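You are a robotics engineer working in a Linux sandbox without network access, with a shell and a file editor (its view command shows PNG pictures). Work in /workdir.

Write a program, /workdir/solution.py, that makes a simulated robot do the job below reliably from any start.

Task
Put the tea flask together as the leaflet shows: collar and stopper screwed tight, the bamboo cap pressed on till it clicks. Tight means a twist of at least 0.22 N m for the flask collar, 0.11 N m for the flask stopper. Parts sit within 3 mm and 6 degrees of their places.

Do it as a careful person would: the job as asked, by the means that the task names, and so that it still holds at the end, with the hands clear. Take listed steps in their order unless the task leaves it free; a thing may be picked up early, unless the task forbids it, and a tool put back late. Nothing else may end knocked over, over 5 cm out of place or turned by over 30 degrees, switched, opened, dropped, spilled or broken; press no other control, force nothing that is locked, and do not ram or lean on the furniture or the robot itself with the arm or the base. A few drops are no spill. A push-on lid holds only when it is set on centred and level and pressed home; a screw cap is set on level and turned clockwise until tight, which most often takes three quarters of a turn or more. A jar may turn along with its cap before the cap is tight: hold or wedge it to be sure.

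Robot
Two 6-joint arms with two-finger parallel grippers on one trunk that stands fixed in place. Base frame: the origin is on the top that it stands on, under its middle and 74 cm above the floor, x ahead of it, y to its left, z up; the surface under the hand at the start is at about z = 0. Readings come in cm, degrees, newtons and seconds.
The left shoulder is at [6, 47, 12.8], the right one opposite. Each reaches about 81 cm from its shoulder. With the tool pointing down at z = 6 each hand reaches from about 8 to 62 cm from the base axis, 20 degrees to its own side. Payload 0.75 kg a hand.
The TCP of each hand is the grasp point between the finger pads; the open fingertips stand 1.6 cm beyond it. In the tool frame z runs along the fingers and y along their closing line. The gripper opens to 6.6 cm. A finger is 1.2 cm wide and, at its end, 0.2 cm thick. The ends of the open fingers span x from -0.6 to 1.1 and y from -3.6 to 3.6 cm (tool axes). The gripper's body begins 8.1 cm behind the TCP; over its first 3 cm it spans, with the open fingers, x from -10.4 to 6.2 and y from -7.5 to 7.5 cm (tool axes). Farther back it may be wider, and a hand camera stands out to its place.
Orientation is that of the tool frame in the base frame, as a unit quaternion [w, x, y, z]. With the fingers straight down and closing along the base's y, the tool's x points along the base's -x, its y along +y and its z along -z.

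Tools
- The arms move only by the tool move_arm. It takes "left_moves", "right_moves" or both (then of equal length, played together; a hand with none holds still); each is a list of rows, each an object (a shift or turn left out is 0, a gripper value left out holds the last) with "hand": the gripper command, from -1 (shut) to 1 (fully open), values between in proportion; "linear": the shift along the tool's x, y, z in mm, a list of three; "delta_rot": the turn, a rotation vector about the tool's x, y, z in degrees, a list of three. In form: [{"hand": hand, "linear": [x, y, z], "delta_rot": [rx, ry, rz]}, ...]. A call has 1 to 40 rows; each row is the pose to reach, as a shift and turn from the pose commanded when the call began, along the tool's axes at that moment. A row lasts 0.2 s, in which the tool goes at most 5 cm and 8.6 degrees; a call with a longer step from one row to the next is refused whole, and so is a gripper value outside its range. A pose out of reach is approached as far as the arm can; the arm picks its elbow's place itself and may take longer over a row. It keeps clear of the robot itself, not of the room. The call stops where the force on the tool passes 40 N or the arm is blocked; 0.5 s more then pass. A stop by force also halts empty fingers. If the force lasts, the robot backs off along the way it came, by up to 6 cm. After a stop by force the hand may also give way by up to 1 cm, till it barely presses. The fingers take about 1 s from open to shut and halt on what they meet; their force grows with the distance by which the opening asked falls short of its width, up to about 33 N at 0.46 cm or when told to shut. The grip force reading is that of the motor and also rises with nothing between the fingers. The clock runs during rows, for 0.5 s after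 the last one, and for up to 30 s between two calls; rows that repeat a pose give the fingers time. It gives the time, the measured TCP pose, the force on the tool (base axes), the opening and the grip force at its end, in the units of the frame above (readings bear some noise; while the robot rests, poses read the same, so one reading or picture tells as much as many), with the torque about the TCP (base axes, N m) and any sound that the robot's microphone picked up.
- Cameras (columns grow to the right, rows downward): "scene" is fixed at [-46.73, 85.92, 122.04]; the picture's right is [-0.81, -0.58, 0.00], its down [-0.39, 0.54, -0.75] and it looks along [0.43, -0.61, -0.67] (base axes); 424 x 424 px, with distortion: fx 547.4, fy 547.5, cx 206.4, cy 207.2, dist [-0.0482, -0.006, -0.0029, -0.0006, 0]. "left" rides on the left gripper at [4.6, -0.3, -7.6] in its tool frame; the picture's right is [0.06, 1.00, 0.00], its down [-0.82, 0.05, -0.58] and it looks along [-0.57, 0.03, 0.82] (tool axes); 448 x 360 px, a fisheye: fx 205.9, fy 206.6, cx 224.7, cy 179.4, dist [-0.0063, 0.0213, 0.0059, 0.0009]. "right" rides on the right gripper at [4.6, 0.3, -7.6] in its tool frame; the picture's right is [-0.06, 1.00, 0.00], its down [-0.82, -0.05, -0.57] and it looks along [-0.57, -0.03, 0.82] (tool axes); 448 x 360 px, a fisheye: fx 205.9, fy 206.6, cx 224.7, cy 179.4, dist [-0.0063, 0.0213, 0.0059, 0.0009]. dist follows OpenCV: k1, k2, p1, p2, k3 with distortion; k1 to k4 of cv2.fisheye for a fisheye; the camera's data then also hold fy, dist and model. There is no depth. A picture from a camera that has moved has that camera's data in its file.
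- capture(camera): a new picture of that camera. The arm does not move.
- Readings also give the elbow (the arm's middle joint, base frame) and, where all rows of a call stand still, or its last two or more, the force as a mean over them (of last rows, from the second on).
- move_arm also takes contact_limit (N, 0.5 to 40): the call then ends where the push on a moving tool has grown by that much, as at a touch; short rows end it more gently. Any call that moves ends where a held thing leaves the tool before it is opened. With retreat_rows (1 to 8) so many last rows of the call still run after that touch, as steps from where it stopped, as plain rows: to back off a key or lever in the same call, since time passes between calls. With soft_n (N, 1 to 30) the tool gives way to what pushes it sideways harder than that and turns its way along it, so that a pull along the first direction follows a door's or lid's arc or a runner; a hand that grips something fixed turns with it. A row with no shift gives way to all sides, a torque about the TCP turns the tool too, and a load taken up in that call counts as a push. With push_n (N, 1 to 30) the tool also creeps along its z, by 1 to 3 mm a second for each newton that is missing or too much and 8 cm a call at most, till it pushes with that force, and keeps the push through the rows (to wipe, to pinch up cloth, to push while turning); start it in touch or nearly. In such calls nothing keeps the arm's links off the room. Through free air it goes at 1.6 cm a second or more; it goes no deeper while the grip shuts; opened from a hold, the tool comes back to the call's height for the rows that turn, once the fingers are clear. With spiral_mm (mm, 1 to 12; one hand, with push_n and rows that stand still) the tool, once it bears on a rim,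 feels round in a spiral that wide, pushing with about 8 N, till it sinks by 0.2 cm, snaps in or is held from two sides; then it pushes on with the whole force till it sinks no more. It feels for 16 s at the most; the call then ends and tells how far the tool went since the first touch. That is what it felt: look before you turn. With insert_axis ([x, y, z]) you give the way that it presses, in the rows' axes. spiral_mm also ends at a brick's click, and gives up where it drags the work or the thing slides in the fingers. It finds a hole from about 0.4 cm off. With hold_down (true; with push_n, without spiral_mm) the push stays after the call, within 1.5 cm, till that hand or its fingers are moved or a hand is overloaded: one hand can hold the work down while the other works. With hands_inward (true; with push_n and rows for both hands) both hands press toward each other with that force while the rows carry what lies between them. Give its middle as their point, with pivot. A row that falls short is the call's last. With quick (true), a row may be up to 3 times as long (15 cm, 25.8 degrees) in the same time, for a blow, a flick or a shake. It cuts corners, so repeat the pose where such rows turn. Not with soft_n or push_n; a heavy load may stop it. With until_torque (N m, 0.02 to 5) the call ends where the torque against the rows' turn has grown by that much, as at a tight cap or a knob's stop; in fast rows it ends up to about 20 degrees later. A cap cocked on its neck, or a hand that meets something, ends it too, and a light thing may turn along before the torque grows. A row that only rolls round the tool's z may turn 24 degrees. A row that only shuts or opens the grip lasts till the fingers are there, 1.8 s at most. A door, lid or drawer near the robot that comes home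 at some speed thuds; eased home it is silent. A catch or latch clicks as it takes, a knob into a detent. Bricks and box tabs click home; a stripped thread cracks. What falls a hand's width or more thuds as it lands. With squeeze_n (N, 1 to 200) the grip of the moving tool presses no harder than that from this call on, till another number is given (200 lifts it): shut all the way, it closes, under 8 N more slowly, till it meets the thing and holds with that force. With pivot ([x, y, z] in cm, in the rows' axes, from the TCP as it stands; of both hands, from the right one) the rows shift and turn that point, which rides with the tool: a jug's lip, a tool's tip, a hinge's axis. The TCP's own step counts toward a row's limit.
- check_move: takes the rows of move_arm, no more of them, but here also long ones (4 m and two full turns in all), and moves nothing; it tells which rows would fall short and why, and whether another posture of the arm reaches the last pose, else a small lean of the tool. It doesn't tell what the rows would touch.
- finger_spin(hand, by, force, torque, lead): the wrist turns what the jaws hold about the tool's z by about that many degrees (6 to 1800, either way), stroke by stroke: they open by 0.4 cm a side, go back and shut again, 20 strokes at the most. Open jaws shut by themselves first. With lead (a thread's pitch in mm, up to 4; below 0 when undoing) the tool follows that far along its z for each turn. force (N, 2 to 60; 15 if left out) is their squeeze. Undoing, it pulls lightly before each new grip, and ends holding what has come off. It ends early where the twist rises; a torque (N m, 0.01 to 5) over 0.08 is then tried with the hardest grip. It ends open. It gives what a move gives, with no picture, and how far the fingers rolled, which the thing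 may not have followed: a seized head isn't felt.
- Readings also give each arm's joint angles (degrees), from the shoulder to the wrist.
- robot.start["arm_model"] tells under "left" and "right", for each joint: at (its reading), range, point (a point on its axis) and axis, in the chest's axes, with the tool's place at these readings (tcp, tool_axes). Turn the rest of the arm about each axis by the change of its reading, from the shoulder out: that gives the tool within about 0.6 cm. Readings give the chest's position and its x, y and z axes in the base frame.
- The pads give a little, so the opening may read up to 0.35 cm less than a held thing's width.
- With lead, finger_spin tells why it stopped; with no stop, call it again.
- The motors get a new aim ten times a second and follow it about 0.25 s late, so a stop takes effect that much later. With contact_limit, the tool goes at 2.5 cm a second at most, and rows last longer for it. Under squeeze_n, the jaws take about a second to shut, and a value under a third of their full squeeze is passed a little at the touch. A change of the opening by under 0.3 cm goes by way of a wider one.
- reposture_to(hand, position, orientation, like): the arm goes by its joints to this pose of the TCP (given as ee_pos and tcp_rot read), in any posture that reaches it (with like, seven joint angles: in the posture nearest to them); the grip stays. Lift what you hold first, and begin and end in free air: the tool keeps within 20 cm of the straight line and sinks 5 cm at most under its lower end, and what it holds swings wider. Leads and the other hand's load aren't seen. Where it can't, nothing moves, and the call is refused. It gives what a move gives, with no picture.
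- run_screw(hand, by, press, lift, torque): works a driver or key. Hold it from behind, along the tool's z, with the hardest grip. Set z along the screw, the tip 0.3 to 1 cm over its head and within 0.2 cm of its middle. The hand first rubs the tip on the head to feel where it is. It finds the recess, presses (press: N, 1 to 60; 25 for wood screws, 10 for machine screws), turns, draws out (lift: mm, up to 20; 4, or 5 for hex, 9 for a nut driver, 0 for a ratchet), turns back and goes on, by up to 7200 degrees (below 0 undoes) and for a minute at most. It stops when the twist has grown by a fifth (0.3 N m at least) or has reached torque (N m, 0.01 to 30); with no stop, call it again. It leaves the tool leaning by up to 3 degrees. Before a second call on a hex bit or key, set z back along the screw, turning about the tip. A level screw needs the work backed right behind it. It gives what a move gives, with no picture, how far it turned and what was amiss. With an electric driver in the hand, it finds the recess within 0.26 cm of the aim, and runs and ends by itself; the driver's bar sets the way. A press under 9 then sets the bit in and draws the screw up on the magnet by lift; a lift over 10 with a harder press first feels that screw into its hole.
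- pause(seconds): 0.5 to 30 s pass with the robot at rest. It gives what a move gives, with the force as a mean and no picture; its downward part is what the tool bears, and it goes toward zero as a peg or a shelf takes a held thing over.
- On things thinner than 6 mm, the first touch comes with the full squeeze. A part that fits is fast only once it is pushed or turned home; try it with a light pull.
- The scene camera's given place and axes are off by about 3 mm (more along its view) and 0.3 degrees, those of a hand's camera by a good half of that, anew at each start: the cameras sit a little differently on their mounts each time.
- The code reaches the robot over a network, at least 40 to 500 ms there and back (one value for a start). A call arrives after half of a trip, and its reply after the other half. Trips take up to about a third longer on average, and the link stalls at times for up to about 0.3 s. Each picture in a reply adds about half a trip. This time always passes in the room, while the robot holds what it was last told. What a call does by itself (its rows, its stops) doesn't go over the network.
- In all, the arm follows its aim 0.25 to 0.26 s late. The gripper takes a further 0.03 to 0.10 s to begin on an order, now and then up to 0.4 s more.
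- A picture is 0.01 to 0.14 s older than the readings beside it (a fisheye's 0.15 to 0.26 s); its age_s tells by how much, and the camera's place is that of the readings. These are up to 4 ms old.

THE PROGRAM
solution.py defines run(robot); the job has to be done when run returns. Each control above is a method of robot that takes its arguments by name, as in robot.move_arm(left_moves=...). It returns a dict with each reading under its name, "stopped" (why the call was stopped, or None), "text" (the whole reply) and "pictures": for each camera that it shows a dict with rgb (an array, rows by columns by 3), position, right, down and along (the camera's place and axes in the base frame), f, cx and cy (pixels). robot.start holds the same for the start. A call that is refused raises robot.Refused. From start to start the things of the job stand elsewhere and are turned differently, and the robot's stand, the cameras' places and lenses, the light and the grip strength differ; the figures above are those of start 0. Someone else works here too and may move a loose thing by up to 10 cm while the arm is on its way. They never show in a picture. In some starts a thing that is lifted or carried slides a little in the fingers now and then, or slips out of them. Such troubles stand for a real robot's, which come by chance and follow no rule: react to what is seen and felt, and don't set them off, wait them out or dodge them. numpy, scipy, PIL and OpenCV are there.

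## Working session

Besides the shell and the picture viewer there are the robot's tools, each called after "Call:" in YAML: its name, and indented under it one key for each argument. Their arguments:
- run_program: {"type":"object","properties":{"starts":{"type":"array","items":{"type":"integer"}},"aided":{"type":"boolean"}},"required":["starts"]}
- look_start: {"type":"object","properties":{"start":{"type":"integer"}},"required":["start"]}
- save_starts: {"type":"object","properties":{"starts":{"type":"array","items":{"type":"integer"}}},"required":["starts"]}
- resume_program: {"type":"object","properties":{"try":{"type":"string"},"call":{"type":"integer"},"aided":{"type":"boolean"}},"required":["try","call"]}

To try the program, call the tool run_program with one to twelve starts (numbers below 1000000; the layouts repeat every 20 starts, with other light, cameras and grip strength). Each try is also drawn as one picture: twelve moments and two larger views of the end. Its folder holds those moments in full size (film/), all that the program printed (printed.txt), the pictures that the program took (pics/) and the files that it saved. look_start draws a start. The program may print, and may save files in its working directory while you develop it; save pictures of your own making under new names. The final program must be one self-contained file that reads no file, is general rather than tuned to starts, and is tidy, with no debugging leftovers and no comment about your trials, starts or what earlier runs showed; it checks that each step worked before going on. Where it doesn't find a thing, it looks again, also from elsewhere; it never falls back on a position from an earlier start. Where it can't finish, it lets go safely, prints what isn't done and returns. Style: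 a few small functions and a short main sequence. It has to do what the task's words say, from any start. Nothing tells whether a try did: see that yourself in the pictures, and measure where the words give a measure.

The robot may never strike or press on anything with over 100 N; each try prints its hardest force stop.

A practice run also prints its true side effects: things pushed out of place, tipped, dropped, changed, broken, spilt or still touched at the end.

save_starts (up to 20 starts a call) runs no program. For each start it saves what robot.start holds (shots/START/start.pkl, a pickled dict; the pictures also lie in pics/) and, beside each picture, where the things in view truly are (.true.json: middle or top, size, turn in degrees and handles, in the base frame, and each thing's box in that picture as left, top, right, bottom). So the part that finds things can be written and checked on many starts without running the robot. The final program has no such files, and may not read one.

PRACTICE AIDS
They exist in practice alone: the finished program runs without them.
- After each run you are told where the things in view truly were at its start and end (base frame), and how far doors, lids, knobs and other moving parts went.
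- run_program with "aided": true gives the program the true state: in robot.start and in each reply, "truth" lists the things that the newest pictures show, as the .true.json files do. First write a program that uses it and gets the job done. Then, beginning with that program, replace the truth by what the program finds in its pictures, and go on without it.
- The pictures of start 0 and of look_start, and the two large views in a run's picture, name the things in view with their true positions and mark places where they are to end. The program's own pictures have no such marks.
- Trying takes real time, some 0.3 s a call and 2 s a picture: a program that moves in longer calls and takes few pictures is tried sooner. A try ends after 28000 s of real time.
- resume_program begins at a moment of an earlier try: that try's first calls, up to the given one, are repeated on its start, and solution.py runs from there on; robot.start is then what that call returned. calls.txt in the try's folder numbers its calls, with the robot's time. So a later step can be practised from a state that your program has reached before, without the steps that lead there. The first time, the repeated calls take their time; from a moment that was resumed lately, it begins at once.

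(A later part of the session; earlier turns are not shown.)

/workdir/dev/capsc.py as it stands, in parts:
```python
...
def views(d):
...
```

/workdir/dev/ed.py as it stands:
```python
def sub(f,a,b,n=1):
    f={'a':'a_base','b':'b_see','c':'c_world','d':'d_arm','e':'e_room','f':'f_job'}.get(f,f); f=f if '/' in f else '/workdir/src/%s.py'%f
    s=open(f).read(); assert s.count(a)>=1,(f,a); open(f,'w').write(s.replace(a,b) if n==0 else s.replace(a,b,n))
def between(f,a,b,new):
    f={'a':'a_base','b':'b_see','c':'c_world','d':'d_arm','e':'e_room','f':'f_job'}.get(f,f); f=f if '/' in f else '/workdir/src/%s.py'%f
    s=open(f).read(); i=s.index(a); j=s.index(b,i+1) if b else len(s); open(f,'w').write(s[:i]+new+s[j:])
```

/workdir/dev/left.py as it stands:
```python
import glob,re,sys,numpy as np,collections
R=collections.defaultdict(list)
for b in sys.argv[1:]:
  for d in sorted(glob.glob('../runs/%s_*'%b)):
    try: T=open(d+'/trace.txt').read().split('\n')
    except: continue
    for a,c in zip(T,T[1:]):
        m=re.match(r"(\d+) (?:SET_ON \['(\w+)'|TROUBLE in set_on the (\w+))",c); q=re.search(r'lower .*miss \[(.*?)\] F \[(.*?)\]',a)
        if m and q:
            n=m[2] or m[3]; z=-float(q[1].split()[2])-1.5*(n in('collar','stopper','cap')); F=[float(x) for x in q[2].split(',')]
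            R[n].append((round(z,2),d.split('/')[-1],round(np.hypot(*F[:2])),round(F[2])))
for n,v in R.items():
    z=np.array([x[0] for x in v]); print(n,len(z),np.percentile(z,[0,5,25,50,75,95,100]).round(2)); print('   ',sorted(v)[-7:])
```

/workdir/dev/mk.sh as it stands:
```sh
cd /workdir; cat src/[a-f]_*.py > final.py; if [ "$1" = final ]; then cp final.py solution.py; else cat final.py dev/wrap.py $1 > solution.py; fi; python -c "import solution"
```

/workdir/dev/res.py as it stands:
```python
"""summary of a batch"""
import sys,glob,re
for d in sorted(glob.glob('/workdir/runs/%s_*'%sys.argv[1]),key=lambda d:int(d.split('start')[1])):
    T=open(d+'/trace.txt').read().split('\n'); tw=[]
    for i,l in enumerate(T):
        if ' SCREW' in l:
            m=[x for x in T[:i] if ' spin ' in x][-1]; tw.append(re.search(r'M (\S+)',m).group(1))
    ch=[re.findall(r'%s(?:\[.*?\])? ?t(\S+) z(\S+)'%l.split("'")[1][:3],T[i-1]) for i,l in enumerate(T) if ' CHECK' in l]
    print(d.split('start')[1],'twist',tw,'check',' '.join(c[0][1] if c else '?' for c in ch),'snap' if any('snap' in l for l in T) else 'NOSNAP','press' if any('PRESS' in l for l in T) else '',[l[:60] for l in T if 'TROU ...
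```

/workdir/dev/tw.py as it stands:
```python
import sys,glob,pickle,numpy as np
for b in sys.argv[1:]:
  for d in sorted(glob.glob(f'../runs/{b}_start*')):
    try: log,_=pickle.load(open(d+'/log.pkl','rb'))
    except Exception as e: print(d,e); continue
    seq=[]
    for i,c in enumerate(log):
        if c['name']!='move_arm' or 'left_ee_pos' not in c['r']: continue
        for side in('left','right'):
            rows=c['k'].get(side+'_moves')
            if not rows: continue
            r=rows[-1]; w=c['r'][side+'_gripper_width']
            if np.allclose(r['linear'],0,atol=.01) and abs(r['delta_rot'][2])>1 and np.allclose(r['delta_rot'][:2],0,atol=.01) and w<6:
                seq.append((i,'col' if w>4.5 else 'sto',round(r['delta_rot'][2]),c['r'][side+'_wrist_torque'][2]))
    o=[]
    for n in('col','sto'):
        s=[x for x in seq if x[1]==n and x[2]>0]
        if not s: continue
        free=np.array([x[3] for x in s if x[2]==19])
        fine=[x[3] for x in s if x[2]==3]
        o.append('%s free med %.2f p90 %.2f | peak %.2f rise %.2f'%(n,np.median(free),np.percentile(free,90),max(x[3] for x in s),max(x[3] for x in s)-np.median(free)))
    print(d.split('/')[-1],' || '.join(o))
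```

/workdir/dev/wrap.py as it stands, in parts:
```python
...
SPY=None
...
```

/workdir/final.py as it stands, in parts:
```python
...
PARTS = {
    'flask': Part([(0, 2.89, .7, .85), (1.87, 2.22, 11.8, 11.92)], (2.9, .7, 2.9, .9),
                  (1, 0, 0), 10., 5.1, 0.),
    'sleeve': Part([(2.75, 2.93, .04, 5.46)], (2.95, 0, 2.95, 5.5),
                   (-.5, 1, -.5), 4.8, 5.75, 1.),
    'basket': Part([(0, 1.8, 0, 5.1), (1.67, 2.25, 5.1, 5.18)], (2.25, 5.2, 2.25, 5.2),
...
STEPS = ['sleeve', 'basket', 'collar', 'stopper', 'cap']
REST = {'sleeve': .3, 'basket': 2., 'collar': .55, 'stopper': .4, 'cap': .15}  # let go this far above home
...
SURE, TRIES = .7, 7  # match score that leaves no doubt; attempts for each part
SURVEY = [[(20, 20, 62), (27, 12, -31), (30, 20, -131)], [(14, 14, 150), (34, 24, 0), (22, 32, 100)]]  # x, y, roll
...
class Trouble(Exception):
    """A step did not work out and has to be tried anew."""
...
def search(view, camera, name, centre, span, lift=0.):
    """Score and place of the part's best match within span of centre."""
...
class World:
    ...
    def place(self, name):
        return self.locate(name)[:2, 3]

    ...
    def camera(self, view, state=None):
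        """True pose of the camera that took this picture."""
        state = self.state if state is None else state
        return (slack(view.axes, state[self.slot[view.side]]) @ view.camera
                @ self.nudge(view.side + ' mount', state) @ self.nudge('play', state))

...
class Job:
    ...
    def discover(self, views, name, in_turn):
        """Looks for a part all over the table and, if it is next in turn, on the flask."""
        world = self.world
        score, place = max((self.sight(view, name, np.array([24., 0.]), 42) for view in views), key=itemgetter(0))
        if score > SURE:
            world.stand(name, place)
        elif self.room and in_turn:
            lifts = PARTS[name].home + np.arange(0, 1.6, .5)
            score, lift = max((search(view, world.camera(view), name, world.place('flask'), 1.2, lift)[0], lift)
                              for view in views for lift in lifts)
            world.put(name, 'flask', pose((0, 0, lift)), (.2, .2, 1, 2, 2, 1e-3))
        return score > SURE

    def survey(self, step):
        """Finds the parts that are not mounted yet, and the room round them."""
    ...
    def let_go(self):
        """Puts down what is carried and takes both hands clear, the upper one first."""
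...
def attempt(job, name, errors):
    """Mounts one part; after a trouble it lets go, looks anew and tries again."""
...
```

```bash
cd /workdir/dev && python res.py 055 | cut -c1-170; python tw.py 055 | awk '{print $1,$12,$24}' | tr '\n' ';'; echo; python scr.py 055 | sed 's/ M[^|]*|/ |/; s/ M.*//' | tr '\n' ';'; echo; python left.py 055 | grep -v "^ "; grep -h "grip . [34]\.[0-9]* .* [45]\.[0-9 ]*\]" ../runs/055_*/trace.txt | awk '{print $4,$NF}' | tr -d ']' | sort -k2 -n | tr '\n' ';'
```

```text
412 twist ['0.57', '0.54'] check 1.18 6.87 10.70 12.73 12.35 snap  ['257 TROUBLE in pick the stopper is not where it was']
413 twist ['0.65', '0.42'] check 1.14 6.96 10.67 12.62 12.32 snap  []
414 twist ['0.65', '0.25'] check 1.19 7.07 10.70 12.72 12.30 snap press ['93 TROUBLE in pick the basket was moved']
415 twist ['0.61', '0.48'] check 1.22 7.05 10.71 12.64 12.32 snap  []
416 twist ['0.42', '0.23'] check 1.17 6.84 10.68 12.63 12.33 snap  []
417 twist ['0.53', '0.38'] check 1.12 6.82 10.52 12.62 12.22 snap press []
418 twist ['0.45', '0.27'] check 1.11 6.95 10.59 12.55 12.23 snap  []
419 twist ['0.47', '0.30'] check 1.16 6.80 10.62 12.63 12.29 snap  []
420 twist ['0.66', '0.54'] check 1.13 6.97 10.68 12.68 12.33 snap  ['366 TROUBLE in bring the cap left the fingers', '391 TROUBLE in pick the cap was moved']
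421 twist ['0.53', '0.23'] check 1.15 6.94 10.76 12.73 12.39 snap  []
422 twist ['0.49', '0.27'] check 1.11 7.01 10.59 12.65 12.39 snap press []
423 twist ['0.60', '0.35'] check 1.19 6.98 10.68 12.74 12.32 snap  ['282 TROUBLE in pick the stopper was moved']
055_start412 0.54 0.52;055_start413 0.60 0.40;055_start414 0.59 0.21;055_start415 0.56 0.45;055_start416 0.47 0.24;055_start417 0.49 0.35;055_start418 0.41 0.24;055_start419 0.43 0.28;055_start420 0.61 0.52;055_start421 0.48 0.20;055_start422 0.45 0.25;055_start423 0.73 0.33;
055_start412 col 323+323+85+6=737 | sto 323+218+6=547;055_start413 col 323+323+88+6=740 | sto 323+220+6=549;055_start414 col 323+323+102+6=754 | sto 323+214+6=543;055_start415 col 323+323+85+6=737 | sto 323+133+84+9=549;055_start416 col 304+304+126+6=740 | sto 323+214+6=543;055_start417 col 323+323+85+6=737 | sto 323+225+0+10+6=564;055_start418 col 323+323+88+6=740 | sto 323+277+6=606;055_start419 col 323+323+82+20+6=754 | sto 323+228+9=560;055_start420 col 323+323+85+6=737 | sto 323+234+6=563;055_start421 col 323+323+19+66+6=737 | sto 323+213+6=542;055_start422 col 323+323+88+9=743 | sto 323+217+12=552;055_start423 col 323+323+85+0+10+6=747 | sto 323+211+9=543;
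sleeve 12 [-0.29 -0.26 -0.09 -0.06  0.01  0.08  0.09]
collar 12 [-0.29 -0.26 -0.22 -0.16 -0.12 -0.1  -0.09]
stopper 12 [-0.34 -0.24 -0.15 -0.08 -0.05 -0.01  0.  ]
cap 12 [-0.41 -0.4  -0.34 -0.27 -0.22 -0.07  0.01]
3.94 5.04;4.0 5.04;3.89 5.09;3.89 5.11;3.96 5.11;3.97 5.19;4.05 5.24;3.99 5.32;4.0 5.32;4.07 5.37;4.07 5.39;4.13 5.45;
```

View /workdir/runs/055_start420/film.png

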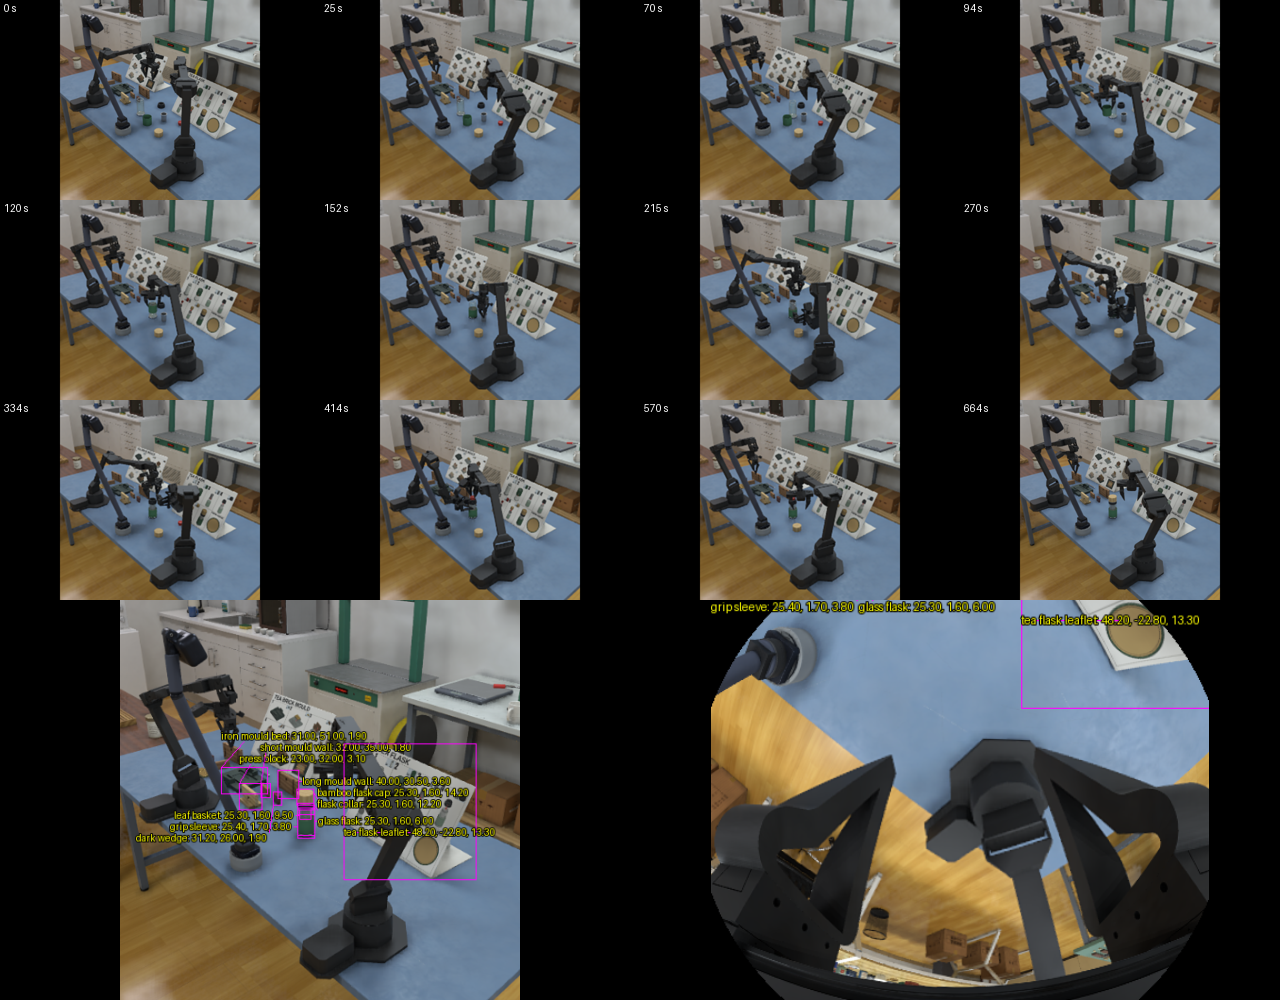

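```bash
cd /workdir/dev && cat > infl.py <<'E'
from capsc import *
import re
for d in sorted(glob.glob('../runs/0[2-5]*_start*')):
    try: T=open(d+'/trace.txt').read()
    except Exception: continue
    S=[(int(m[1]),m[2]) for m in re.finditer(r"(\d+) SURVEY \['(basket|collar)'\]",T)]
    if not S: continue
    try: V=list(views(d))
    except Exception as e: continue
    for i,n in S[:1]:
        vs=[(v,w) for j,v,w,o in V if o['i']==i]
        if not vs: continue
        w=vs[-1][1]
        sc=max((F.search(v,w.camera(v),'basket',w.place('flask'),1.2,l)[0],l) for v,_ in vs for l in 6.8+np.arange(0,1.6,.5))
        print(d[8:],'EMPTY' if n=='basket' else 'IN   ','%.2f %.1f'%sc)
E
python infl.py 2>&1 | sort -k2,2 -k3,3 | tr '\n' ';'
```

```text
027_start5 EMPTY 0.23 7.8;027_start10 EMPTY 0.30 8.3;043_start405 EMPTY 0.30 8.3;029_start10 EMPTY 0.31 8.3;055_start414 EMPTY 0.33 8.3;027_start19 EMPTY 0.38 7.8;054_start408 EMPTY 0.41 7.8;027_start0 EMPTY 0.46 8.3;027_start1 EMPTY 0.52 8.3;027_start2 EMPTY 0.53 8.3;026_start212 EMPTY 0.58 7.3;039_start11 IN    0.87 8.3;037_start6 IN    0.88 8.3;039_start8 IN    0.88 8.3;020_start105 IN    0.89 7.8;037_start4 IN    0.89 7.8;037_start9 IN    0.89 8.3;039_start7 IN    0.89 8.3;042_start7 IN    0.89 8.3;027_start3 IN    0.90 8.3;028_start223 IN    0.90 8.3;020_start104 IN    0.91 8.3;020_start109 IN    0.91 7.8;027_start16 IN    0.91 8.3;037_start3 IN    0.91 8.3;020_start108 IN    0.92 8.3;024_start113 IN    0.92 8.3;039_start1 IN    0.92 7.8;039_start14 IN    0.92 8.3;020_start100 IN    0.93 8.3;020_start101 IN    0.93 7.8;026_start203 IN    0.93 8.3;027_start9 IN    0.96 8.3;037_start13 IN    0.96 8.3;
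```

```bash
cd /workdir/dev && python - <<'E'
from ed import *
sub('f',"""                              for view in views for lift in lifts)
""","""                              for view in views for lift in lifts)
            if name == 'basket' and score > SURE:  # once in the mouth, it drops home by itself
                lift = lifts[0]
                self.fast.add(name)
""")
E
cat > h_bas.py <<'E'
# ======== harness: low grip on the basket, and a break right after its release; stops after the basket ========
PARTS['basket']=PARTS['basket']._replace(grip=5.0); REST['basket']=2.4
_rel=Job.release; DID=[]
def release(s,arm,name):
    w=arm.width
    _rel(s,arm,name)
    if name=='basket' and not DID:
        DID.append(1); raise Trouble('HARNESS break, width %.2f, true z %s'%(w,SPY.T['basket']['centre'][2]))
Job.release=release
def real_run(robot):
    job=Job(robot)
    for n in STEPS[:2]: print(n,attempt(job,n,(Trouble,robot.Refused)))
    job.let_go()
E
sh mk.sh dev/h_bas.py
```

```text
(no output)
```

Call:
run_program:
  starts: [8,10,15,1026]
  aided: true

```text
start 8: the program ran to its end; ended at 300 s after 168 calls; force stops 0; side effects: none; picture: runs/056_start8/film.png
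truly, at the start (base frame, cm): glass flask middle [22.1, -7.1, 6.0], turned -67.0 degrees; grip sleeve middle [24.5, 24.6, 2.8], turned 29.0 degrees; leaf basket middle [25.5, 9.7, 2.7], turned 160.0 degrees; flask collar middle [39.0, 4.7, 1.5], turned 80.0 degrees; flask stopper middle [27.6, -20.1, 1.2], turned -104.0 degrees; bamboo flask cap middle [36.5, -8.1, 1.7], turned -61.0 degrees; tea flask leaflet middle [55.1, 10.5, 13.3], turned -88.0 degrees
truly, at the end (base frame, cm): glass flask middle [18.4, -2.7, 6.0], turned -63.0 degrees; grip sleeve middle [18.4, -2.6, 3.8], turned 4.0 degrees; leaf basket middle [18.3, -2.7, 9.5], turned 131.0 degrees; flask collar middle [39.0, 4.7, 1.5], turned 80.0 degrees; flask stopper middle [27.6, -20.1, 1.2], turned -104.0 degrees; bamboo flask cap middle [36.5, -8.1, 1.7], turned -61.0 degrees; dark wedge middle [31.1, 51.0, 1.9], turned -100.0 degrees; press block middle [23.0, 57.0, 3.1], turned -96.0 degrees
sleeve True
Mounting the basket: the basket is not where it was
Mounting the basket: HARNESS break, width 3.89, true z 9.5
basket True
real 202

start 10: the program ran to its end; ended at 206 s after 118 calls; force stops 0; side effects: none; picture: runs/056_start10/film.png
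truly, at the start (base frame, cm): glass flask middle [29.3, 0.5, 6.0], turned 32.0 degrees; grip sleeve middle [17.1, 8.2, 2.8], turned 139.0 degrees; leaf basket middle [20.3, -16.7, 2.7], turned -45.0 degrees; flask collar middle [16.3, -2.7, 1.5], turned -100.0 degrees; flask stopper middle [38.3, -11.1, 1.2], turned -83.0 degrees; bamboo flask cap middle [29.2, -14.4, 1.7], turned -27.0 degrees; tea flask leaflet middle [53.9, -5.9, 13.3], turned -91.0 degrees
truly, at the end (base frame, cm): glass flask middle [29.2, 0.5, 6.0], turned 32.0 degrees; grip sleeve middle [29.2, 0.6, 3.8], turned 153.0 degrees; leaf basket middle [29.3, 0.4, 9.5], turned -46.0 degrees; flask collar middle [16.3, -2.7, 1.5], turned -100.0 degrees; flask stopper middle [38.3, -11.1, 1.2], turned -83.0 degrees; bamboo flask cap middle [29.2, -14.4, 1.7], turned -27.0 degrees; dark wedge middle [31.2, 46.0, 1.9], turned -100.0 degrees; press block middle [23.0, 52.0, 3.1], turned -96.0 degrees; short mould wall middle [32.0, 55.0, 1.8], turned -10.0 degrees; long mould wall middle [40.0, 50.5, 3.6], turned -93.0 degrees
sleeve True
Mounting the basket: HARNESS break, width 3.85, true z 9.5
basket True
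real 144

start 15: the program ran to its end; ended at 257 s after 143 calls; force stops 0; side effects: none; picture: runs/056_start15/film.png
truly, at the start (base frame, cm): glass flask middle [26.4, 2.1, 6.0], turned 98.0 degrees; grip sleeve middle [15.2, -10.0, 2.8], turned -58.0 degrees; leaf basket middle [24.0, -8.9, 2.7], turned 80.0 degrees; flask collar middle [21.2, 31.6, 1.5], turned -87.0 degrees; flask stopper middle [18.8, 14.0, 1.2], turned 100.0 degrees; bamboo flask cap middle [13.8, 2.1, 1.7], turned -22.0 degrees; tea flask leaflet middle [51.1, 0.4, 13.3], turned -87.0 degrees; dark wedge middle [26.2, 51.0, 1.9], turned -100.0 degrees
truly, at the end (base frame, cm): glass flask middle [26.1, 0.0, 6.0], turned 97.0 degrees; grip sleeve middle [26.2, 0.0, 3.8], turned -51.0 degrees; leaf basket middle [26.1, -0.1, 9.5], turned -147.0 degrees; flask collar middle [21.2, 31.6, 1.5], turned -87.0 degrees; flask stopper middle [18.8, 14.0, 1.2], turned 100.0 degrees; bamboo flask cap middle [13.8, 2.1, 1.7], turned -22.0 degrees; dark wedge middle [26.2, 51.0, 1.9], turned -100.0 degrees; press block middle [18.0, 57.0, 3.1], turned -96.0 degrees; long mould wall middle [35.0, 55.5, 3.6], turned -93.0 degrees; short mould wall middle [27.0, 60.0, 1.8], turned -10.0 degrees
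sleeve True
Mounting the basket: HARNESS break, width 3.88, true z 9.5
basket True
real 177

start 1026: the program ran to its end; ended at 240 s after 140 calls; force stops 0; side effects: none; picture: runs/056_start1026/film.png
truly, at the start (base frame, cm): glass flask middle [22.8, -16.7, 6.0], turned 66.0 degrees; grip sleeve middle [14.0, 15.1, 2.8], turned 157.0 degrees; leaf basket middle [19.3, -3.0, 2.7], turned -27.0 degrees; flask collar middle [31.6, 15.4, 1.5], turned -92.0 degrees; flask stopper middle [34.3, -6.9, 1.2], turned -105.0 degrees; bamboo flask cap middle [26.7, 5.6, 1.7], turned -131.0 degrees; long mould wall middle [35.0, 55.5, 3.6], turned -93.0 degrees; dark wedge middle [26.2, 51.0, 1.9], turned -100.0 degrees; short mould wall middle [27.0, 60.0, 1.8], turned -10.0 degrees; press block middle [18.0, 57.0, 3.1], turned -96.0 degrees; iron mould bed middle [26.0, 76.0, 1.9], turned -90.0 degrees; brick mould leaflet middle [54.4, 76.0, 13.3], turned -90.0 degrees; steel lock bar middle [37.5, 78.0, 0.5], turned -2.0 degrees
truly, at the end (base frame, cm): glass flask middle [12.1, 2.9, 6.0], turned 89.0 degrees; grip sleeve middle [12.1, 2.9, 3.8], turned 136.0 degrees; leaf basket middle [12.2, 2.9, 9.5], turned 46.0 degrees; flask collar middle [31.6, 15.4, 1.5], turned -92.0 degrees; flask stopper middle [34.3, -6.9, 1.2], turned -105.0 degrees; bamboo flask cap middle [26.7, 5.6, 1.7], turned -131.0 degrees; dark wedge middle [26.2, 51.0, 1.9], turned -100.0 degrees; press block middle [18.0, 57.0, 3.1], turned -96.0 degrees; long mould wall middle [35.0, 55.5, 3.6], turned -93.0 degrees; short mould wall middle [27.0, 60.0, 1.8], turned -10.0 degrees
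sleeve True
Mounting the basket: HARNESS break, width 3.87, true z 9.5
basket True
real 163
```

```bash
cd /workdir && sh dev/mk.sh && cp -r src src_bak4
```

```text
(no output)
```

Call:
run_program:
  starts: [424,425,426,427,428,429,430,431,432,433,434,435]

```text
start 424: the program ran to its end; ended at 710 s after 431 calls; force stops 0; side effects: none; picture: runs/057_start424/film.png
truly, at the start (base frame, cm): glass flask middle [16.7, 16.6, 6.0], turned -119.0 degrees; grip sleeve middle [22.7, 6.9, 2.8], turned -92.0 degrees; leaf basket middle [31.6, -6.9, 2.7], turned 133.0 degrees; flask collar middle [41.5, 26.2, 1.5], turned 175.0 degrees; flask stopper middle [31.6, 4.9, 1.2], turned -98.0 degrees; bamboo flask cap middle [21.0, -8.9, 1.7], turned -104.0 degrees; dark wedge middle [31.1, 46.0, 1.9], turned -100.0 degrees; long mould wall middle [40.0, 50.5, 3.6], turned -93.0 degrees; tea flask leaflet middle [53.0, -13.7, 13.3], turned -72.0 degrees; short mould wall middle [32.0, 55.0, 1.8], turned -10.0 degrees; press block middle [23.0, 52.0, 3.1], turned -96.0 degrees
truly, at the end (base frame, cm): glass flask middle [16.8, -2.0, 6.0], turned -133.0 degrees; grip sleeve middle [16.8, -2.1, 3.8], turned -23.0 degrees; leaf basket middle [16.7, -2.0, 9.5], turned 151.0 degrees; flask collar middle [16.8, -2.0, 12.2], turned 124.0 degrees; bamboo flask cap middle [16.8, -2.0, 14.2], turned -32.0 degrees; press block middle [23.0, 52.0, 3.1], turned -96.0 degrees; short mould wall middle [32.0, 55.0, 1.8], turned -10.0 degrees; long mould wall middle [40.0, 50.5, 3.6], turned -93.0 degrees
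Mounting the stopper: the stopper was moved
real 785

start 425: the program ran to its end; ended at 543 s after 390 calls; force stops 0; side effects: none; picture: runs/057_start425/film.png
truly, at the start (base frame, cm): glass flask middle [11.3, -10.9, 6.0], turned 118.0 degrees; grip sleeve middle [4.0, 13.5, 2.8], turned 136.0 degrees; leaf basket middle [16.6, 22.5, 2.7], turned 48.0 degrees; flask collar middle [22.1, 16.1, 1.5], turned -125.0 degrees; flask stopper middle [31.4, 17.9, 1.2], turned 148.0 degrees; bamboo flask cap middle [14.3, 9.8, 1.7], turned 173.0 degrees; tea flask leaflet middle [42.5, -3.1, 13.3], turned -126.0 degrees
truly, at the end (base frame, cm): glass flask middle [18.4, -2.9, 6.0], turned 109.0 degrees; grip sleeve middle [18.3, -2.8, 3.8], turned -179.0 degrees; leaf basket middle [18.3, -2.9, 9.5], turned 33.0 degrees; flask collar middle [18.4, -2.9, 12.2], turned -116.0 degrees; bamboo flask cap middle [18.4, -2.9, 14.2], turned 175.0 degrees; tea flask leaflet middle [42.5, -3.1, 13.3], turned -126.0 degrees
real 620

start 426: the program ran to its end; ended at 593 s after 422 calls; force stops 0; side effects: none; picture: runs/057_start426/film.png
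truly, at the start (base frame, cm): glass flask middle [22.8, -16.7, 6.0], turned 66.0 degrees; grip sleeve middle [14.0, 15.1, 2.8], turned 157.0 degrees; leaf basket middle [19.3, -3.0, 2.7], turned -27.0 degrees; flask collar middle [31.6, 15.4, 1.5], turned -92.0 degrees; flask stopper middle [34.3, -6.9, 1.2], turned -105.0 degrees; bamboo flask cap middle [26.7, 5.6, 1.7], turned -131.0 degrees; long mould wall middle [35.0, 55.5, 3.6], turned -93.0 degrees; dark wedge middle [26.2, 51.0, 1.9], turned -100.0 degrees; short mould wall middle [27.0, 60.0, 1.8], turned -10.0 degrees; press block middle [18.0, 57.0, 3.1], turned -96.0 degrees; iron mould bed middle [26.0, 76.0, 1.9], turned -90.0 degrees; brick mould leaflet middle [54.4, 76.0, 13.3], turned -90.0 degrees; steel lock bar middle [37.5, 78.0, 0.5], turned -2.0 degrees
truly, at the end (base frame, cm): glass flask middle [17.6, 2.4, 6.0], turned 103.0 degrees; grip sleeve middle [17.6, 2.5, 3.8], turned 144.0 degrees; flask collar middle [17.6, 2.4, 12.2], turned -126.0 degrees; bamboo flask cap middle [17.6, 2.4, 14.2], turned -109.0 degrees; dark wedge middle [26.2, 51.0, 1.9], turned -100.0 degrees; press block middle [18.0, 57.0, 3.1], turned -96.0 degrees; long mould wall middle [35.0, 55.5, 3.6], turned -93.0 degrees; short mould wall middle [27.0, 60.0, 1.8], turned -10.0 degrees
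real 665

start 427: the program ran to its end; ended at 612 s after 413 calls; force stops 0; side effects: none; picture: runs/057_start427/film.png
truly, at the start (base frame, cm): glass flask middle [19.1, -29.6, 6.0], turned 26.0 degrees; grip sleeve middle [23.3, 19.8, 2.8], turned -64.0 degrees; leaf basket middle [33.0, -18.4, 2.7], turned 16.0 degrees; flask collar middle [37.7, 26.2, 1.5], turned -121.0 degrees; flask stopper middle [32.2, -8.9, 1.2], turned 18.0 degrees; bamboo flask cap middle [30.6, 8.9, 1.7], turned -143.0 degrees; dark wedge middle [31.1, 46.0, 1.9], turned -100.0 degrees; long mould wall middle [40.0, 50.5, 3.6], turned -93.0 degrees; press block middle [23.0, 52.0, 3.1], turned -96.0 degrees; short mould wall middle [32.0, 55.0, 1.8], turned -10.0 degrees; iron mould bed middle [31.0, 71.0, 1.9], turned -90.0 degrees; steel lock bar middle [42.5, 73.0, 0.5], turned -2.0 degrees; brick mould leaflet middle [59.3, 71.0, 13.3], turned -90.0 degrees
truly, at the end (base frame, cm): glass flask middle [18.9, -2.7, 6.0], turned 46.0 degrees; grip sleeve middle [18.8, -2.8, 3.8], turned -62.0 degrees; leaf basket middle [18.9, -2.7, 9.5], turned 33.0 degrees; flask collar middle [18.9, -2.7, 12.2], turned -172.0 degrees; bamboo flask cap middle [18.9, -2.7, 14.2], turned -160.0 degrees; dark wedge middle [31.1, 46.0, 1.9], turned -100.0 degrees; press block middle [23.0, 52.0, 3.1], turned -96.0 degrees; short mould wall middle [32.0, 55.0, 1.8], turned -10.0 degrees; long mould wall middle [40.0, 50.5, 3.6], turned -93.0 degrees
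Mounting the sleeve: the sleeve was moved
real 695

start 428: the program ran to its end; ended at 617 s after 394 calls; force stops 0; side effects: none; picture: runs/057_start428/film.png
truly, at the start (base frame, cm): glass flask middle [22.1, -7.1, 6.0], turned -67.0 degrees; grip sleeve middle [24.5, 24.6, 2.8], turned 29.0 degrees; leaf basket middle [25.5, 9.7, 2.7], turned 160.0 degrees; flask collar middle [39.0, 4.7, 1.5], turned 80.0 degrees; flask stopper middle [27.6, -20.1, 1.2], turned -104.0 degrees; bamboo flask cap middle [36.5, -8.1, 1.7], turned -62.0 degrees; tea flask leaflet middle [55.1, 10.5, 13.3], turned -88.0 degrees
truly, at the end (base frame, cm): glass flask middle [18.5, -2.7, 6.0], turned -63.0 degrees; grip sleeve middle [18.5, -2.6, 3.8], turned 4.0 degrees; leaf basket middle [18.5, -2.7, 9.5], turned 146.0 degrees; flask collar middle [18.5, -2.7, 12.2], turned -57.0 degrees; bamboo flask cap middle [18.5, -2.7, 14.2], turned -42.0 degrees; press block middle [23.0, 57.0, 3.1], turned -96.0 degrees
real 662

start 429: the program ran to its end; ended at 601 s after 422 calls; force stops 0; side effects: none; picture: runs/057_start429/film.png
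truly, at the start (base frame, cm): glass flask middle [7.9, -14.6, 6.0], turned 47.0 degrees; grip sleeve middle [20.5, -9.6, 2.8], turned -49.0 degrees; leaf basket middle [34.1, -6.6, 2.7], turned 1.0 degrees; flask collar middle [18.1, 12.4, 1.5], turned 82.0 degrees; flask stopper middle [19.6, 1.5, 1.2], turned 58.0 degrees; bamboo flask cap middle [32.7, 13.6, 1.7], turned -1.0 degrees; long mould wall middle [40.0, 50.5, 3.6], turned -93.0 degrees; dark wedge middle [31.1, 46.0, 1.9], turned -100.0 degrees; short mould wall middle [32.0, 55.0, 1.8], turned -10.0 degrees; press block middle [23.0, 52.0, 3.1], turned -96.0 degrees; brick mould leaflet middle [59.3, 71.0, 13.3], turned -90.0 degrees; iron mould bed middle [31.0, 71.0, 1.9], turned -90.0 degrees; steel lock bar middle [42.5, 73.0, 0.5], turned -2.0 degrees; tea flask leaflet middle [56.8, 10.1, 13.3], turned -84.0 degrees
truly, at the end (base frame, cm): glass flask middle [28.2, 0.9, 6.0], turned 26.0 degrees; grip sleeve middle [28.2, 1.0, 3.8], turned -87.0 degrees; leaf basket middle [28.1, 1.0, 9.5], turned 78.0 degrees; flask collar middle [28.2, 0.9, 12.2], turned 76.0 degrees; bamboo flask cap middle [28.2, 0.9, 14.2], turned -4.0 degrees; dark wedge middle [31.1, 46.0, 1.9], turned -100.0 degrees; press block middle [23.0, 52.0, 3.1], turned -96.0 degrees; short mould wall middle [32.0, 55.0, 1.8], turned -10.0 degrees; long mould wall middle [40.0, 50.5, 3.6], turned -93.0 degrees
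Mounting the cap: the cap left the fingers
real 689

start 430: the program ran to its end; ended at 661 s after 387 calls; force stops 0; side effects: none; picture: runs/057_start430/film.png
truly, at the start (base frame, cm): glass flask middle [29.3, 0.5, 6.0], turned 32.0 degrees; grip sleeve middle [17.1, 8.2, 2.8], turned 139.0 degrees; leaf basket middle [20.3, -16.7, 2.7], turned -45.0 degrees; flask collar middle [16.3, -2.7, 1.5], turned -100.0 degrees; flask stopper middle [38.3, -11.1, 1.2], turned -83.0 degrees; bamboo flask cap middle [29.2, -14.4, 1.7], turned -27.0 degrees; tea flask leaflet middle [53.9, -5.9, 13.3], turned -91.0 degrees; dark wedge middle [31.2, 46.0, 1.9], turned -100.0 degrees
truly, at the end (base frame, cm): glass flask middle [29.5, 0.4, 6.0], turned 29.0 degrees; grip sleeve middle [29.5, 0.3, 3.8], turned 149.0 degrees; leaf basket middle [29.5, 0.3, 9.5], turned -50.0 degrees; flask collar middle [29.5, 0.4, 12.2], turned -125.0 degrees; bamboo flask cap middle [29.5, 0.4, 14.3], turned -13.0 degrees; dark wedge middle [31.2, 46.0, 1.9], turned -100.0 degrees; press block middle [23.0, 52.0, 3.1], turned -96.0 degrees; short mould wall middle [32.0, 55.0, 1.8], turned -10.0 degrees; long mould wall middle [40.0, 50.5, 3.6], turned -93.0 degrees
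real 744

start 431: the program ran to its end; ended at 702 s after 385 calls; force stops 0; side effects: none; picture: runs/057_start431/film.png
truly, at the start (base frame, cm): glass flask middle [20.4, -4.3, 6.0], turned 59.0 degrees; grip sleeve middle [23.9, 20.6, 2.8], turned -117.0 degrees; leaf basket middle [39.6, -17.7, 2.7], turned 109.0 degrees; flask collar middle [20.9, 9.9, 1.5], turned -141.0 degrees; flask stopper middle [24.1, -16.7, 1.2], turned -6.0 degrees; bamboo flask cap middle [30.2, 9.7, 1.7], turned -90.0 degrees; dark wedge middle [31.2, 46.0, 1.9], turned -100.0 degrees; long mould wall middle [40.0, 50.5, 3.6], turned -93.0 degrees; press block middle [23.0, 52.0, 3.1], turned -96.0 degrees; short mould wall middle [32.0, 55.0, 1.8], turned -10.0 degrees; iron mould bed middle [31.0, 71.0, 1.9], turned -90.0 degrees; steel lock bar middle [42.5, 73.0, 0.5], turned -2.0 degrees; brick mould leaflet middle [59.4, 71.0, 13.3], turned -90.0 degrees
truly, at the end (base frame, cm): glass flask middle [18.6, -3.2, 6.0], turned 61.0 degrees; grip sleeve middle [18.6, -3.2, 3.8], turned -136.0 degrees; leaf basket middle [18.6, -3.2, 9.5], turned 139.0 degrees; flask collar middle [18.6, -3.2, 12.2], turned -112.0 degrees; bamboo flask cap middle [18.6, -3.2, 14.2], turned -109.0 degrees; dark wedge middle [31.2, 46.0, 1.9], turned -100.0 degrees; press block middle [23.0, 52.0, 3.1], turned -96.0 degrees; short mould wall middle [32.0, 55.0, 1.8], turned -10.0 degrees; long mould wall middle [40.0, 50.5, 3.6], turned -93.0 degrees
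real 749

start 432: the program ran to its end; ended at 658 s after 408 calls; force stops 0; side effects: none; picture: runs/057_start432/film.png
truly, at the start (base frame, cm): glass flask middle [30.8, -14.8, 6.0], turned -168.0 degrees; grip sleeve middle [24.3, 4.0, 2.8], turned 117.0 degrees; leaf basket middle [35.4, -28.4, 2.7], turned -174.0 degrees; flask collar middle [30.2, 15.0, 1.5], turned -117.0 degrees; flask stopper middle [38.8, -0.4, 1.2], turned -149.0 degrees; bamboo flask cap middle [18.6, -8.5, 1.7], turned 73.0 degrees; dark wedge middle [31.1, 46.0, 1.9], turned -100.0 degrees; long mould wall middle [40.0, 50.5, 3.6], turned -93.0 degrees; press block middle [23.0, 52.0, 3.1], turned -96.0 degrees; short mould wall middle [32.0, 55.0, 1.8], turned -10.0 degrees; iron mould bed middle [31.0, 71.0, 1.9], turned -90.0 degrees; steel lock bar middle [42.5, 73.0, 0.5], turned -2.0 degrees; brick mould leaflet middle [59.3, 71.0, 13.3], turned -90.0 degrees
truly, at the end (base frame, cm): glass flask middle [16.2, 1.4, 6.0], turned -144.0 degrees; grip sleeve middle [16.2, 1.5, 3.8], turned -14.0 degrees; leaf basket middle [16.2, 1.4, 9.5], turned -131.0 degrees; flask collar middle [16.2, 1.4, 12.2], turned -149.0 degrees; bamboo flask cap middle [16.2, 1.4, 14.2], turned -9.0 degrees; dark wedge middle [31.1, 46.0, 1.9], turned -100.0 degrees; press block middle [23.0, 52.0, 3.1], turned -96.0 degrees; short mould wall middle [32.0, 55.0, 1.8], turned -10.0 degrees; long mould wall middle [40.0, 50.5, 3.6], turned -93.0 degrees
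Mounting the collar: the collar was moved
real 696

start 433: the program ran to its end; ended at 665 s after 458 calls; force stops 0; side effects: none; picture: runs/057_start433/film.png
truly, at the start (base frame, cm): glass flask middle [17.3, 15.8, 6.0], turned 47.0 degrees; grip sleeve middle [18.9, -7.8, 2.8], turned -17.0 degrees; leaf basket middle [22.0, 1.9, 2.7], turned -163.0 degrees; flask collar middle [29.7, 2.5, 1.5], turned -83.0 degrees; flask stopper middle [32.3, -17.4, 1.2], turned 65.0 degrees; bamboo flask cap middle [28.1, 12.2, 1.7], turned 107.0 degrees; dark wedge middle [26.2, 51.0, 1.9], turned -100.0 degrees; long mould wall middle [35.0, 55.5, 3.6], turned -93.0 degrees; tea flask leaflet middle [51.8, -5.1, 13.3], turned -89.0 degrees; press block middle [18.0, 57.0, 3.1], turned -96.0 degrees; short mould wall middle [27.0, 60.0, 1.8], turned -10.0 degrees
truly, at the end (base frame, cm): glass flask middle [16.5, 2.5, 6.0], turned 38.0 degrees; grip sleeve middle [16.5, 2.5, 3.8], turned 58.0 degrees; flask collar middle [16.5, 2.5, 12.2], turned -66.0 degrees; bamboo flask cap middle [16.5, 2.5, 14.2], turned 88.0 degrees; dark wedge middle [26.2, 51.0, 1.9], turned -100.0 degrees; press block middle [18.0, 57.0, 3.1], turned -96.0 degrees; long mould wall middle [35.0, 55.5, 3.6], turned -93.0 degrees; short mould wall middle [27.0, 60.0, 1.8], turned -10.0 degrees
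Mounting the collar: the collar was moved
real 721

start 434: the program ran to its end; ended at 544 s after 400 calls; force stops 0; side effects: none; picture: runs/057_start434/film.png
truly, at the start (base frame, cm): glass flask middle [17.0, -6.0, 6.0], turned 112.0 degrees; grip sleeve middle [28.9, 7.4, 2.8], turned 154.0 degrees; leaf basket middle [35.6, -3.5, 2.7], turned -88.0 degrees; flask collar middle [24.7, 30.9, 1.5], turned 108.0 degrees; flask stopper middle [30.6, -21.1, 1.2], turned 35.0 degrees; bamboo flask cap middle [14.2, 7.4, 1.7], turned 166.0 degrees; tea flask leaflet middle [54.8, 1.5, 13.3], turned -84.0 degrees
truly, at the end (base frame, cm): glass flask middle [22.5, -1.2, 6.0], turned 108.0 degrees; grip sleeve middle [22.5, -1.2, 3.8], turned -24.0 degrees; flask collar middle [22.5, -1.2, 12.2], turned 54.0 degrees; bamboo flask cap middle [22.5, -1.2, 14.2], turned -107.0 degrees; dark wedge middle [31.1, 51.0, 1.9], turned -100.0 degrees; press block middle [23.0, 57.0, 3.1], turned -96.0 degrees
real 622

start 435: the program ran to its end; ended at 626 s after 406 calls; force stops 0; side effects: none; picture: runs/057_start435/film.png
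truly, at the start (base frame, cm): glass flask middle [26.4, 2.1, 6.0], turned 98.0 degrees; grip sleeve middle [15.2, -10.0, 2.8], turned -58.0 degrees; leaf basket middle [24.0, -8.9, 2.7], turned 80.0 degrees; flask collar middle [21.2, 31.6, 1.5], turned -87.0 degrees; flask stopper middle [18.8, 14.0, 1.2], turned 100.0 degrees; bamboo flask cap middle [13.8, 2.1, 1.7], turned -22.0 degrees; tea flask leaflet middle [51.1, 0.4, 13.3], turned -87.0 degrees; dark wedge middle [26.2, 51.0, 1.9], turned -100.0 degrees
truly, at the end (base frame, cm): glass flask middle [26.2, 0.3, 6.0], turned 95.0 degrees; grip sleeve middle [26.2, 0.3, 3.8], turned -52.0 degrees; leaf basket middle [26.2, 0.3, 9.5], turned 82.0 degrees; flask collar middle [26.2, 0.3, 12.2], turned -118.0 degrees; bamboo flask cap middle [26.2, 0.3, 14.2], turned 39.0 degrees; dark wedge middle [26.2, 51.0, 1.9], turned -100.0 degrees; press block middle [18.0, 57.0, 3.1], turned -96.0 degrees; long mould wall middle [35.0, 55.5, 3.6], turned -93.0 degrees; short mould wall middle [27.0, 60.0, 1.8], turned -10.0 degrees
Mounting the basket: the basket was moved
real 673
```

```bash
cd /workdir/dev && python res.py 057 | cut -c1-130; python tw.py 057 | awk '{print $12,$24}' | tr '\n' ';'; echo; python scr.py 057 | sed 's/ M[^|]*|/ |/; s/ M.*//; s/057_start//; s/ [0-9+]*=/ /g' | tr '\n' ';'; echo; python left.py 057 | grep -v "^ "; grep -h -B3 "left the fingers" ../runs/0{43,55,57}_*/trace.txt | cut -c1-140
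cd /workdir; sh dev/mk.sh final; wc -l solution.py; awk 'length>120' solution.py | wc -l; grep -n -i "pickle\|open(\|print(\|truth\|imwrite\|start [0-9]" solution.py; python -m pyflakes solution.py 2>&1 | head
```

```text
424 twist ['0.39', '0.24'] check 1.19 6.94 10.68 12.73 12.35 snap press ['257 TROUBLE in pick the stopper was moved']
425 twist ['0.44', '0.24'] check 1.11 6.93 10.74 12.72 12.31 snap  []
426 twist ['0.61', '0.24'] check 1.13 6.94 10.74 12.63 12.36 snap  []
427 twist ['0.61', '0.26'] check 1.12 6.87 10.75 12.72 12.25 snap  ['47 TROUBLE in pick the sleeve was moved']
428 twist ['0.53', '0.27'] check 1.17 6.96 10.84 12.69 12.34 snap  []
429 twist ['0.45', '0.35'] check 1.25 7.07 10.66 12.66 12.36 snap press ['356 TROUBLE in bring the cap left the fingers']
430 twist ['0.66', '0.40'] check 1.11 7.03 10.68 12.67 12.40 snap press []
431 twist ['0.65', '0.59'] check 1.18 7.02 10.64 12.72 12.36 snap  []
432 twist ['0.58', '0.23'] check 1.17 6.93 10.71 12.70 12.35 snap press ['125 TROUBLE in pick the collar was moved']
433 twist ['0.63', '0.26'] check 1.15 6.92 10.66 12.67 12.28 snap  ['172 TROUBLE in pick the collar was moved']
434 twist ['0.60', '0.26'] check 1.15 7.11 10.69 12.66 12.23 snap  []
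435 twist ['0.72', '0.24'] check 1.21 6.89 10.73 12.72 12.30 snap  ['99 TROUBLE in pick the basket was moved']
0.41 0.21;0.40 0.20;0.57 0.26;0.56 0.23;0.50 0.25;0.41 0.33;0.61 0.36;0.61 0.56;0.55 0.26;0.59 0.23;0.54 0.22;0.68 0.20;
424 col 740 | sto 544;425 col 737 | sto 540;426 col 737 | sto 543;427 col 737 | sto 546;428 col 743 | sto 543;429 col 737 | sto 543;430 col 743 | sto 546;431 col 737 | sto 549;432 col 737 | sto 543;433 col 740 | sto 546;434 col 751 | sto 542;435 col 737 | sto 540;
sleeve 12 [-0.18 -0.13 -0.08 -0.04  0.08  0.36  0.69]
collar 12 [-0.26 -0.25 -0.19 -0.15 -0.12 -0.05 -0.03]
stopper 12 [-0.2  -0.19 -0.15 -0.1  -0.05  0.06  0.09]
cap 11 [-1.22 -0.8  -0.28 -0.26 -0.22 -0.18 -0.18]
379 PICK ['cap'] 14 calls t=534
379   route [[21.1, -8.8, 10.4], [22.4, -13.7, 10.4], [19.9, -9.3, 10.4]]
380 !! {'stopped': 'stopped in row 7 (right hand): the held thing left the tool; the commanded pose is now the measured one'}
380 TROUBLE in bring the cap left the fingers
--
365 PICK ['cap'] 16 calls t=511
365   route [[14.3, -17.1, 10.5], [20.9, -11.9, 10.5], [27.6, -6.6, 10.5]]
366 !! {'stopped': 'stopped in row 7 (right hand): the held thing left the tool; the commanded pose is now the measured one'}
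366 TROUBLE in bring the cap left the fingers
--
355 PICK ['cap'] 14 calls t=487
355   route [[32.8, 13.4, 10.6], [33.8, 9.8, 10.6], [34.7, 6.1, 10.6]]
356 !! {'stopped': 'stopped in row 8 (left hand): the held thing left the tool; the commanded pose is now the measured one'}
356 TROUBLE in bring the cap left the fingers
1151 solution.py
0
1137:            print(f'Mounting the {name}: {trouble}')
1145:            print('Not done:', ', '.join(STEPS[index:]))
1151:            print(f'Letting go: {trouble}')
python3.13: No module named pyflakes
```

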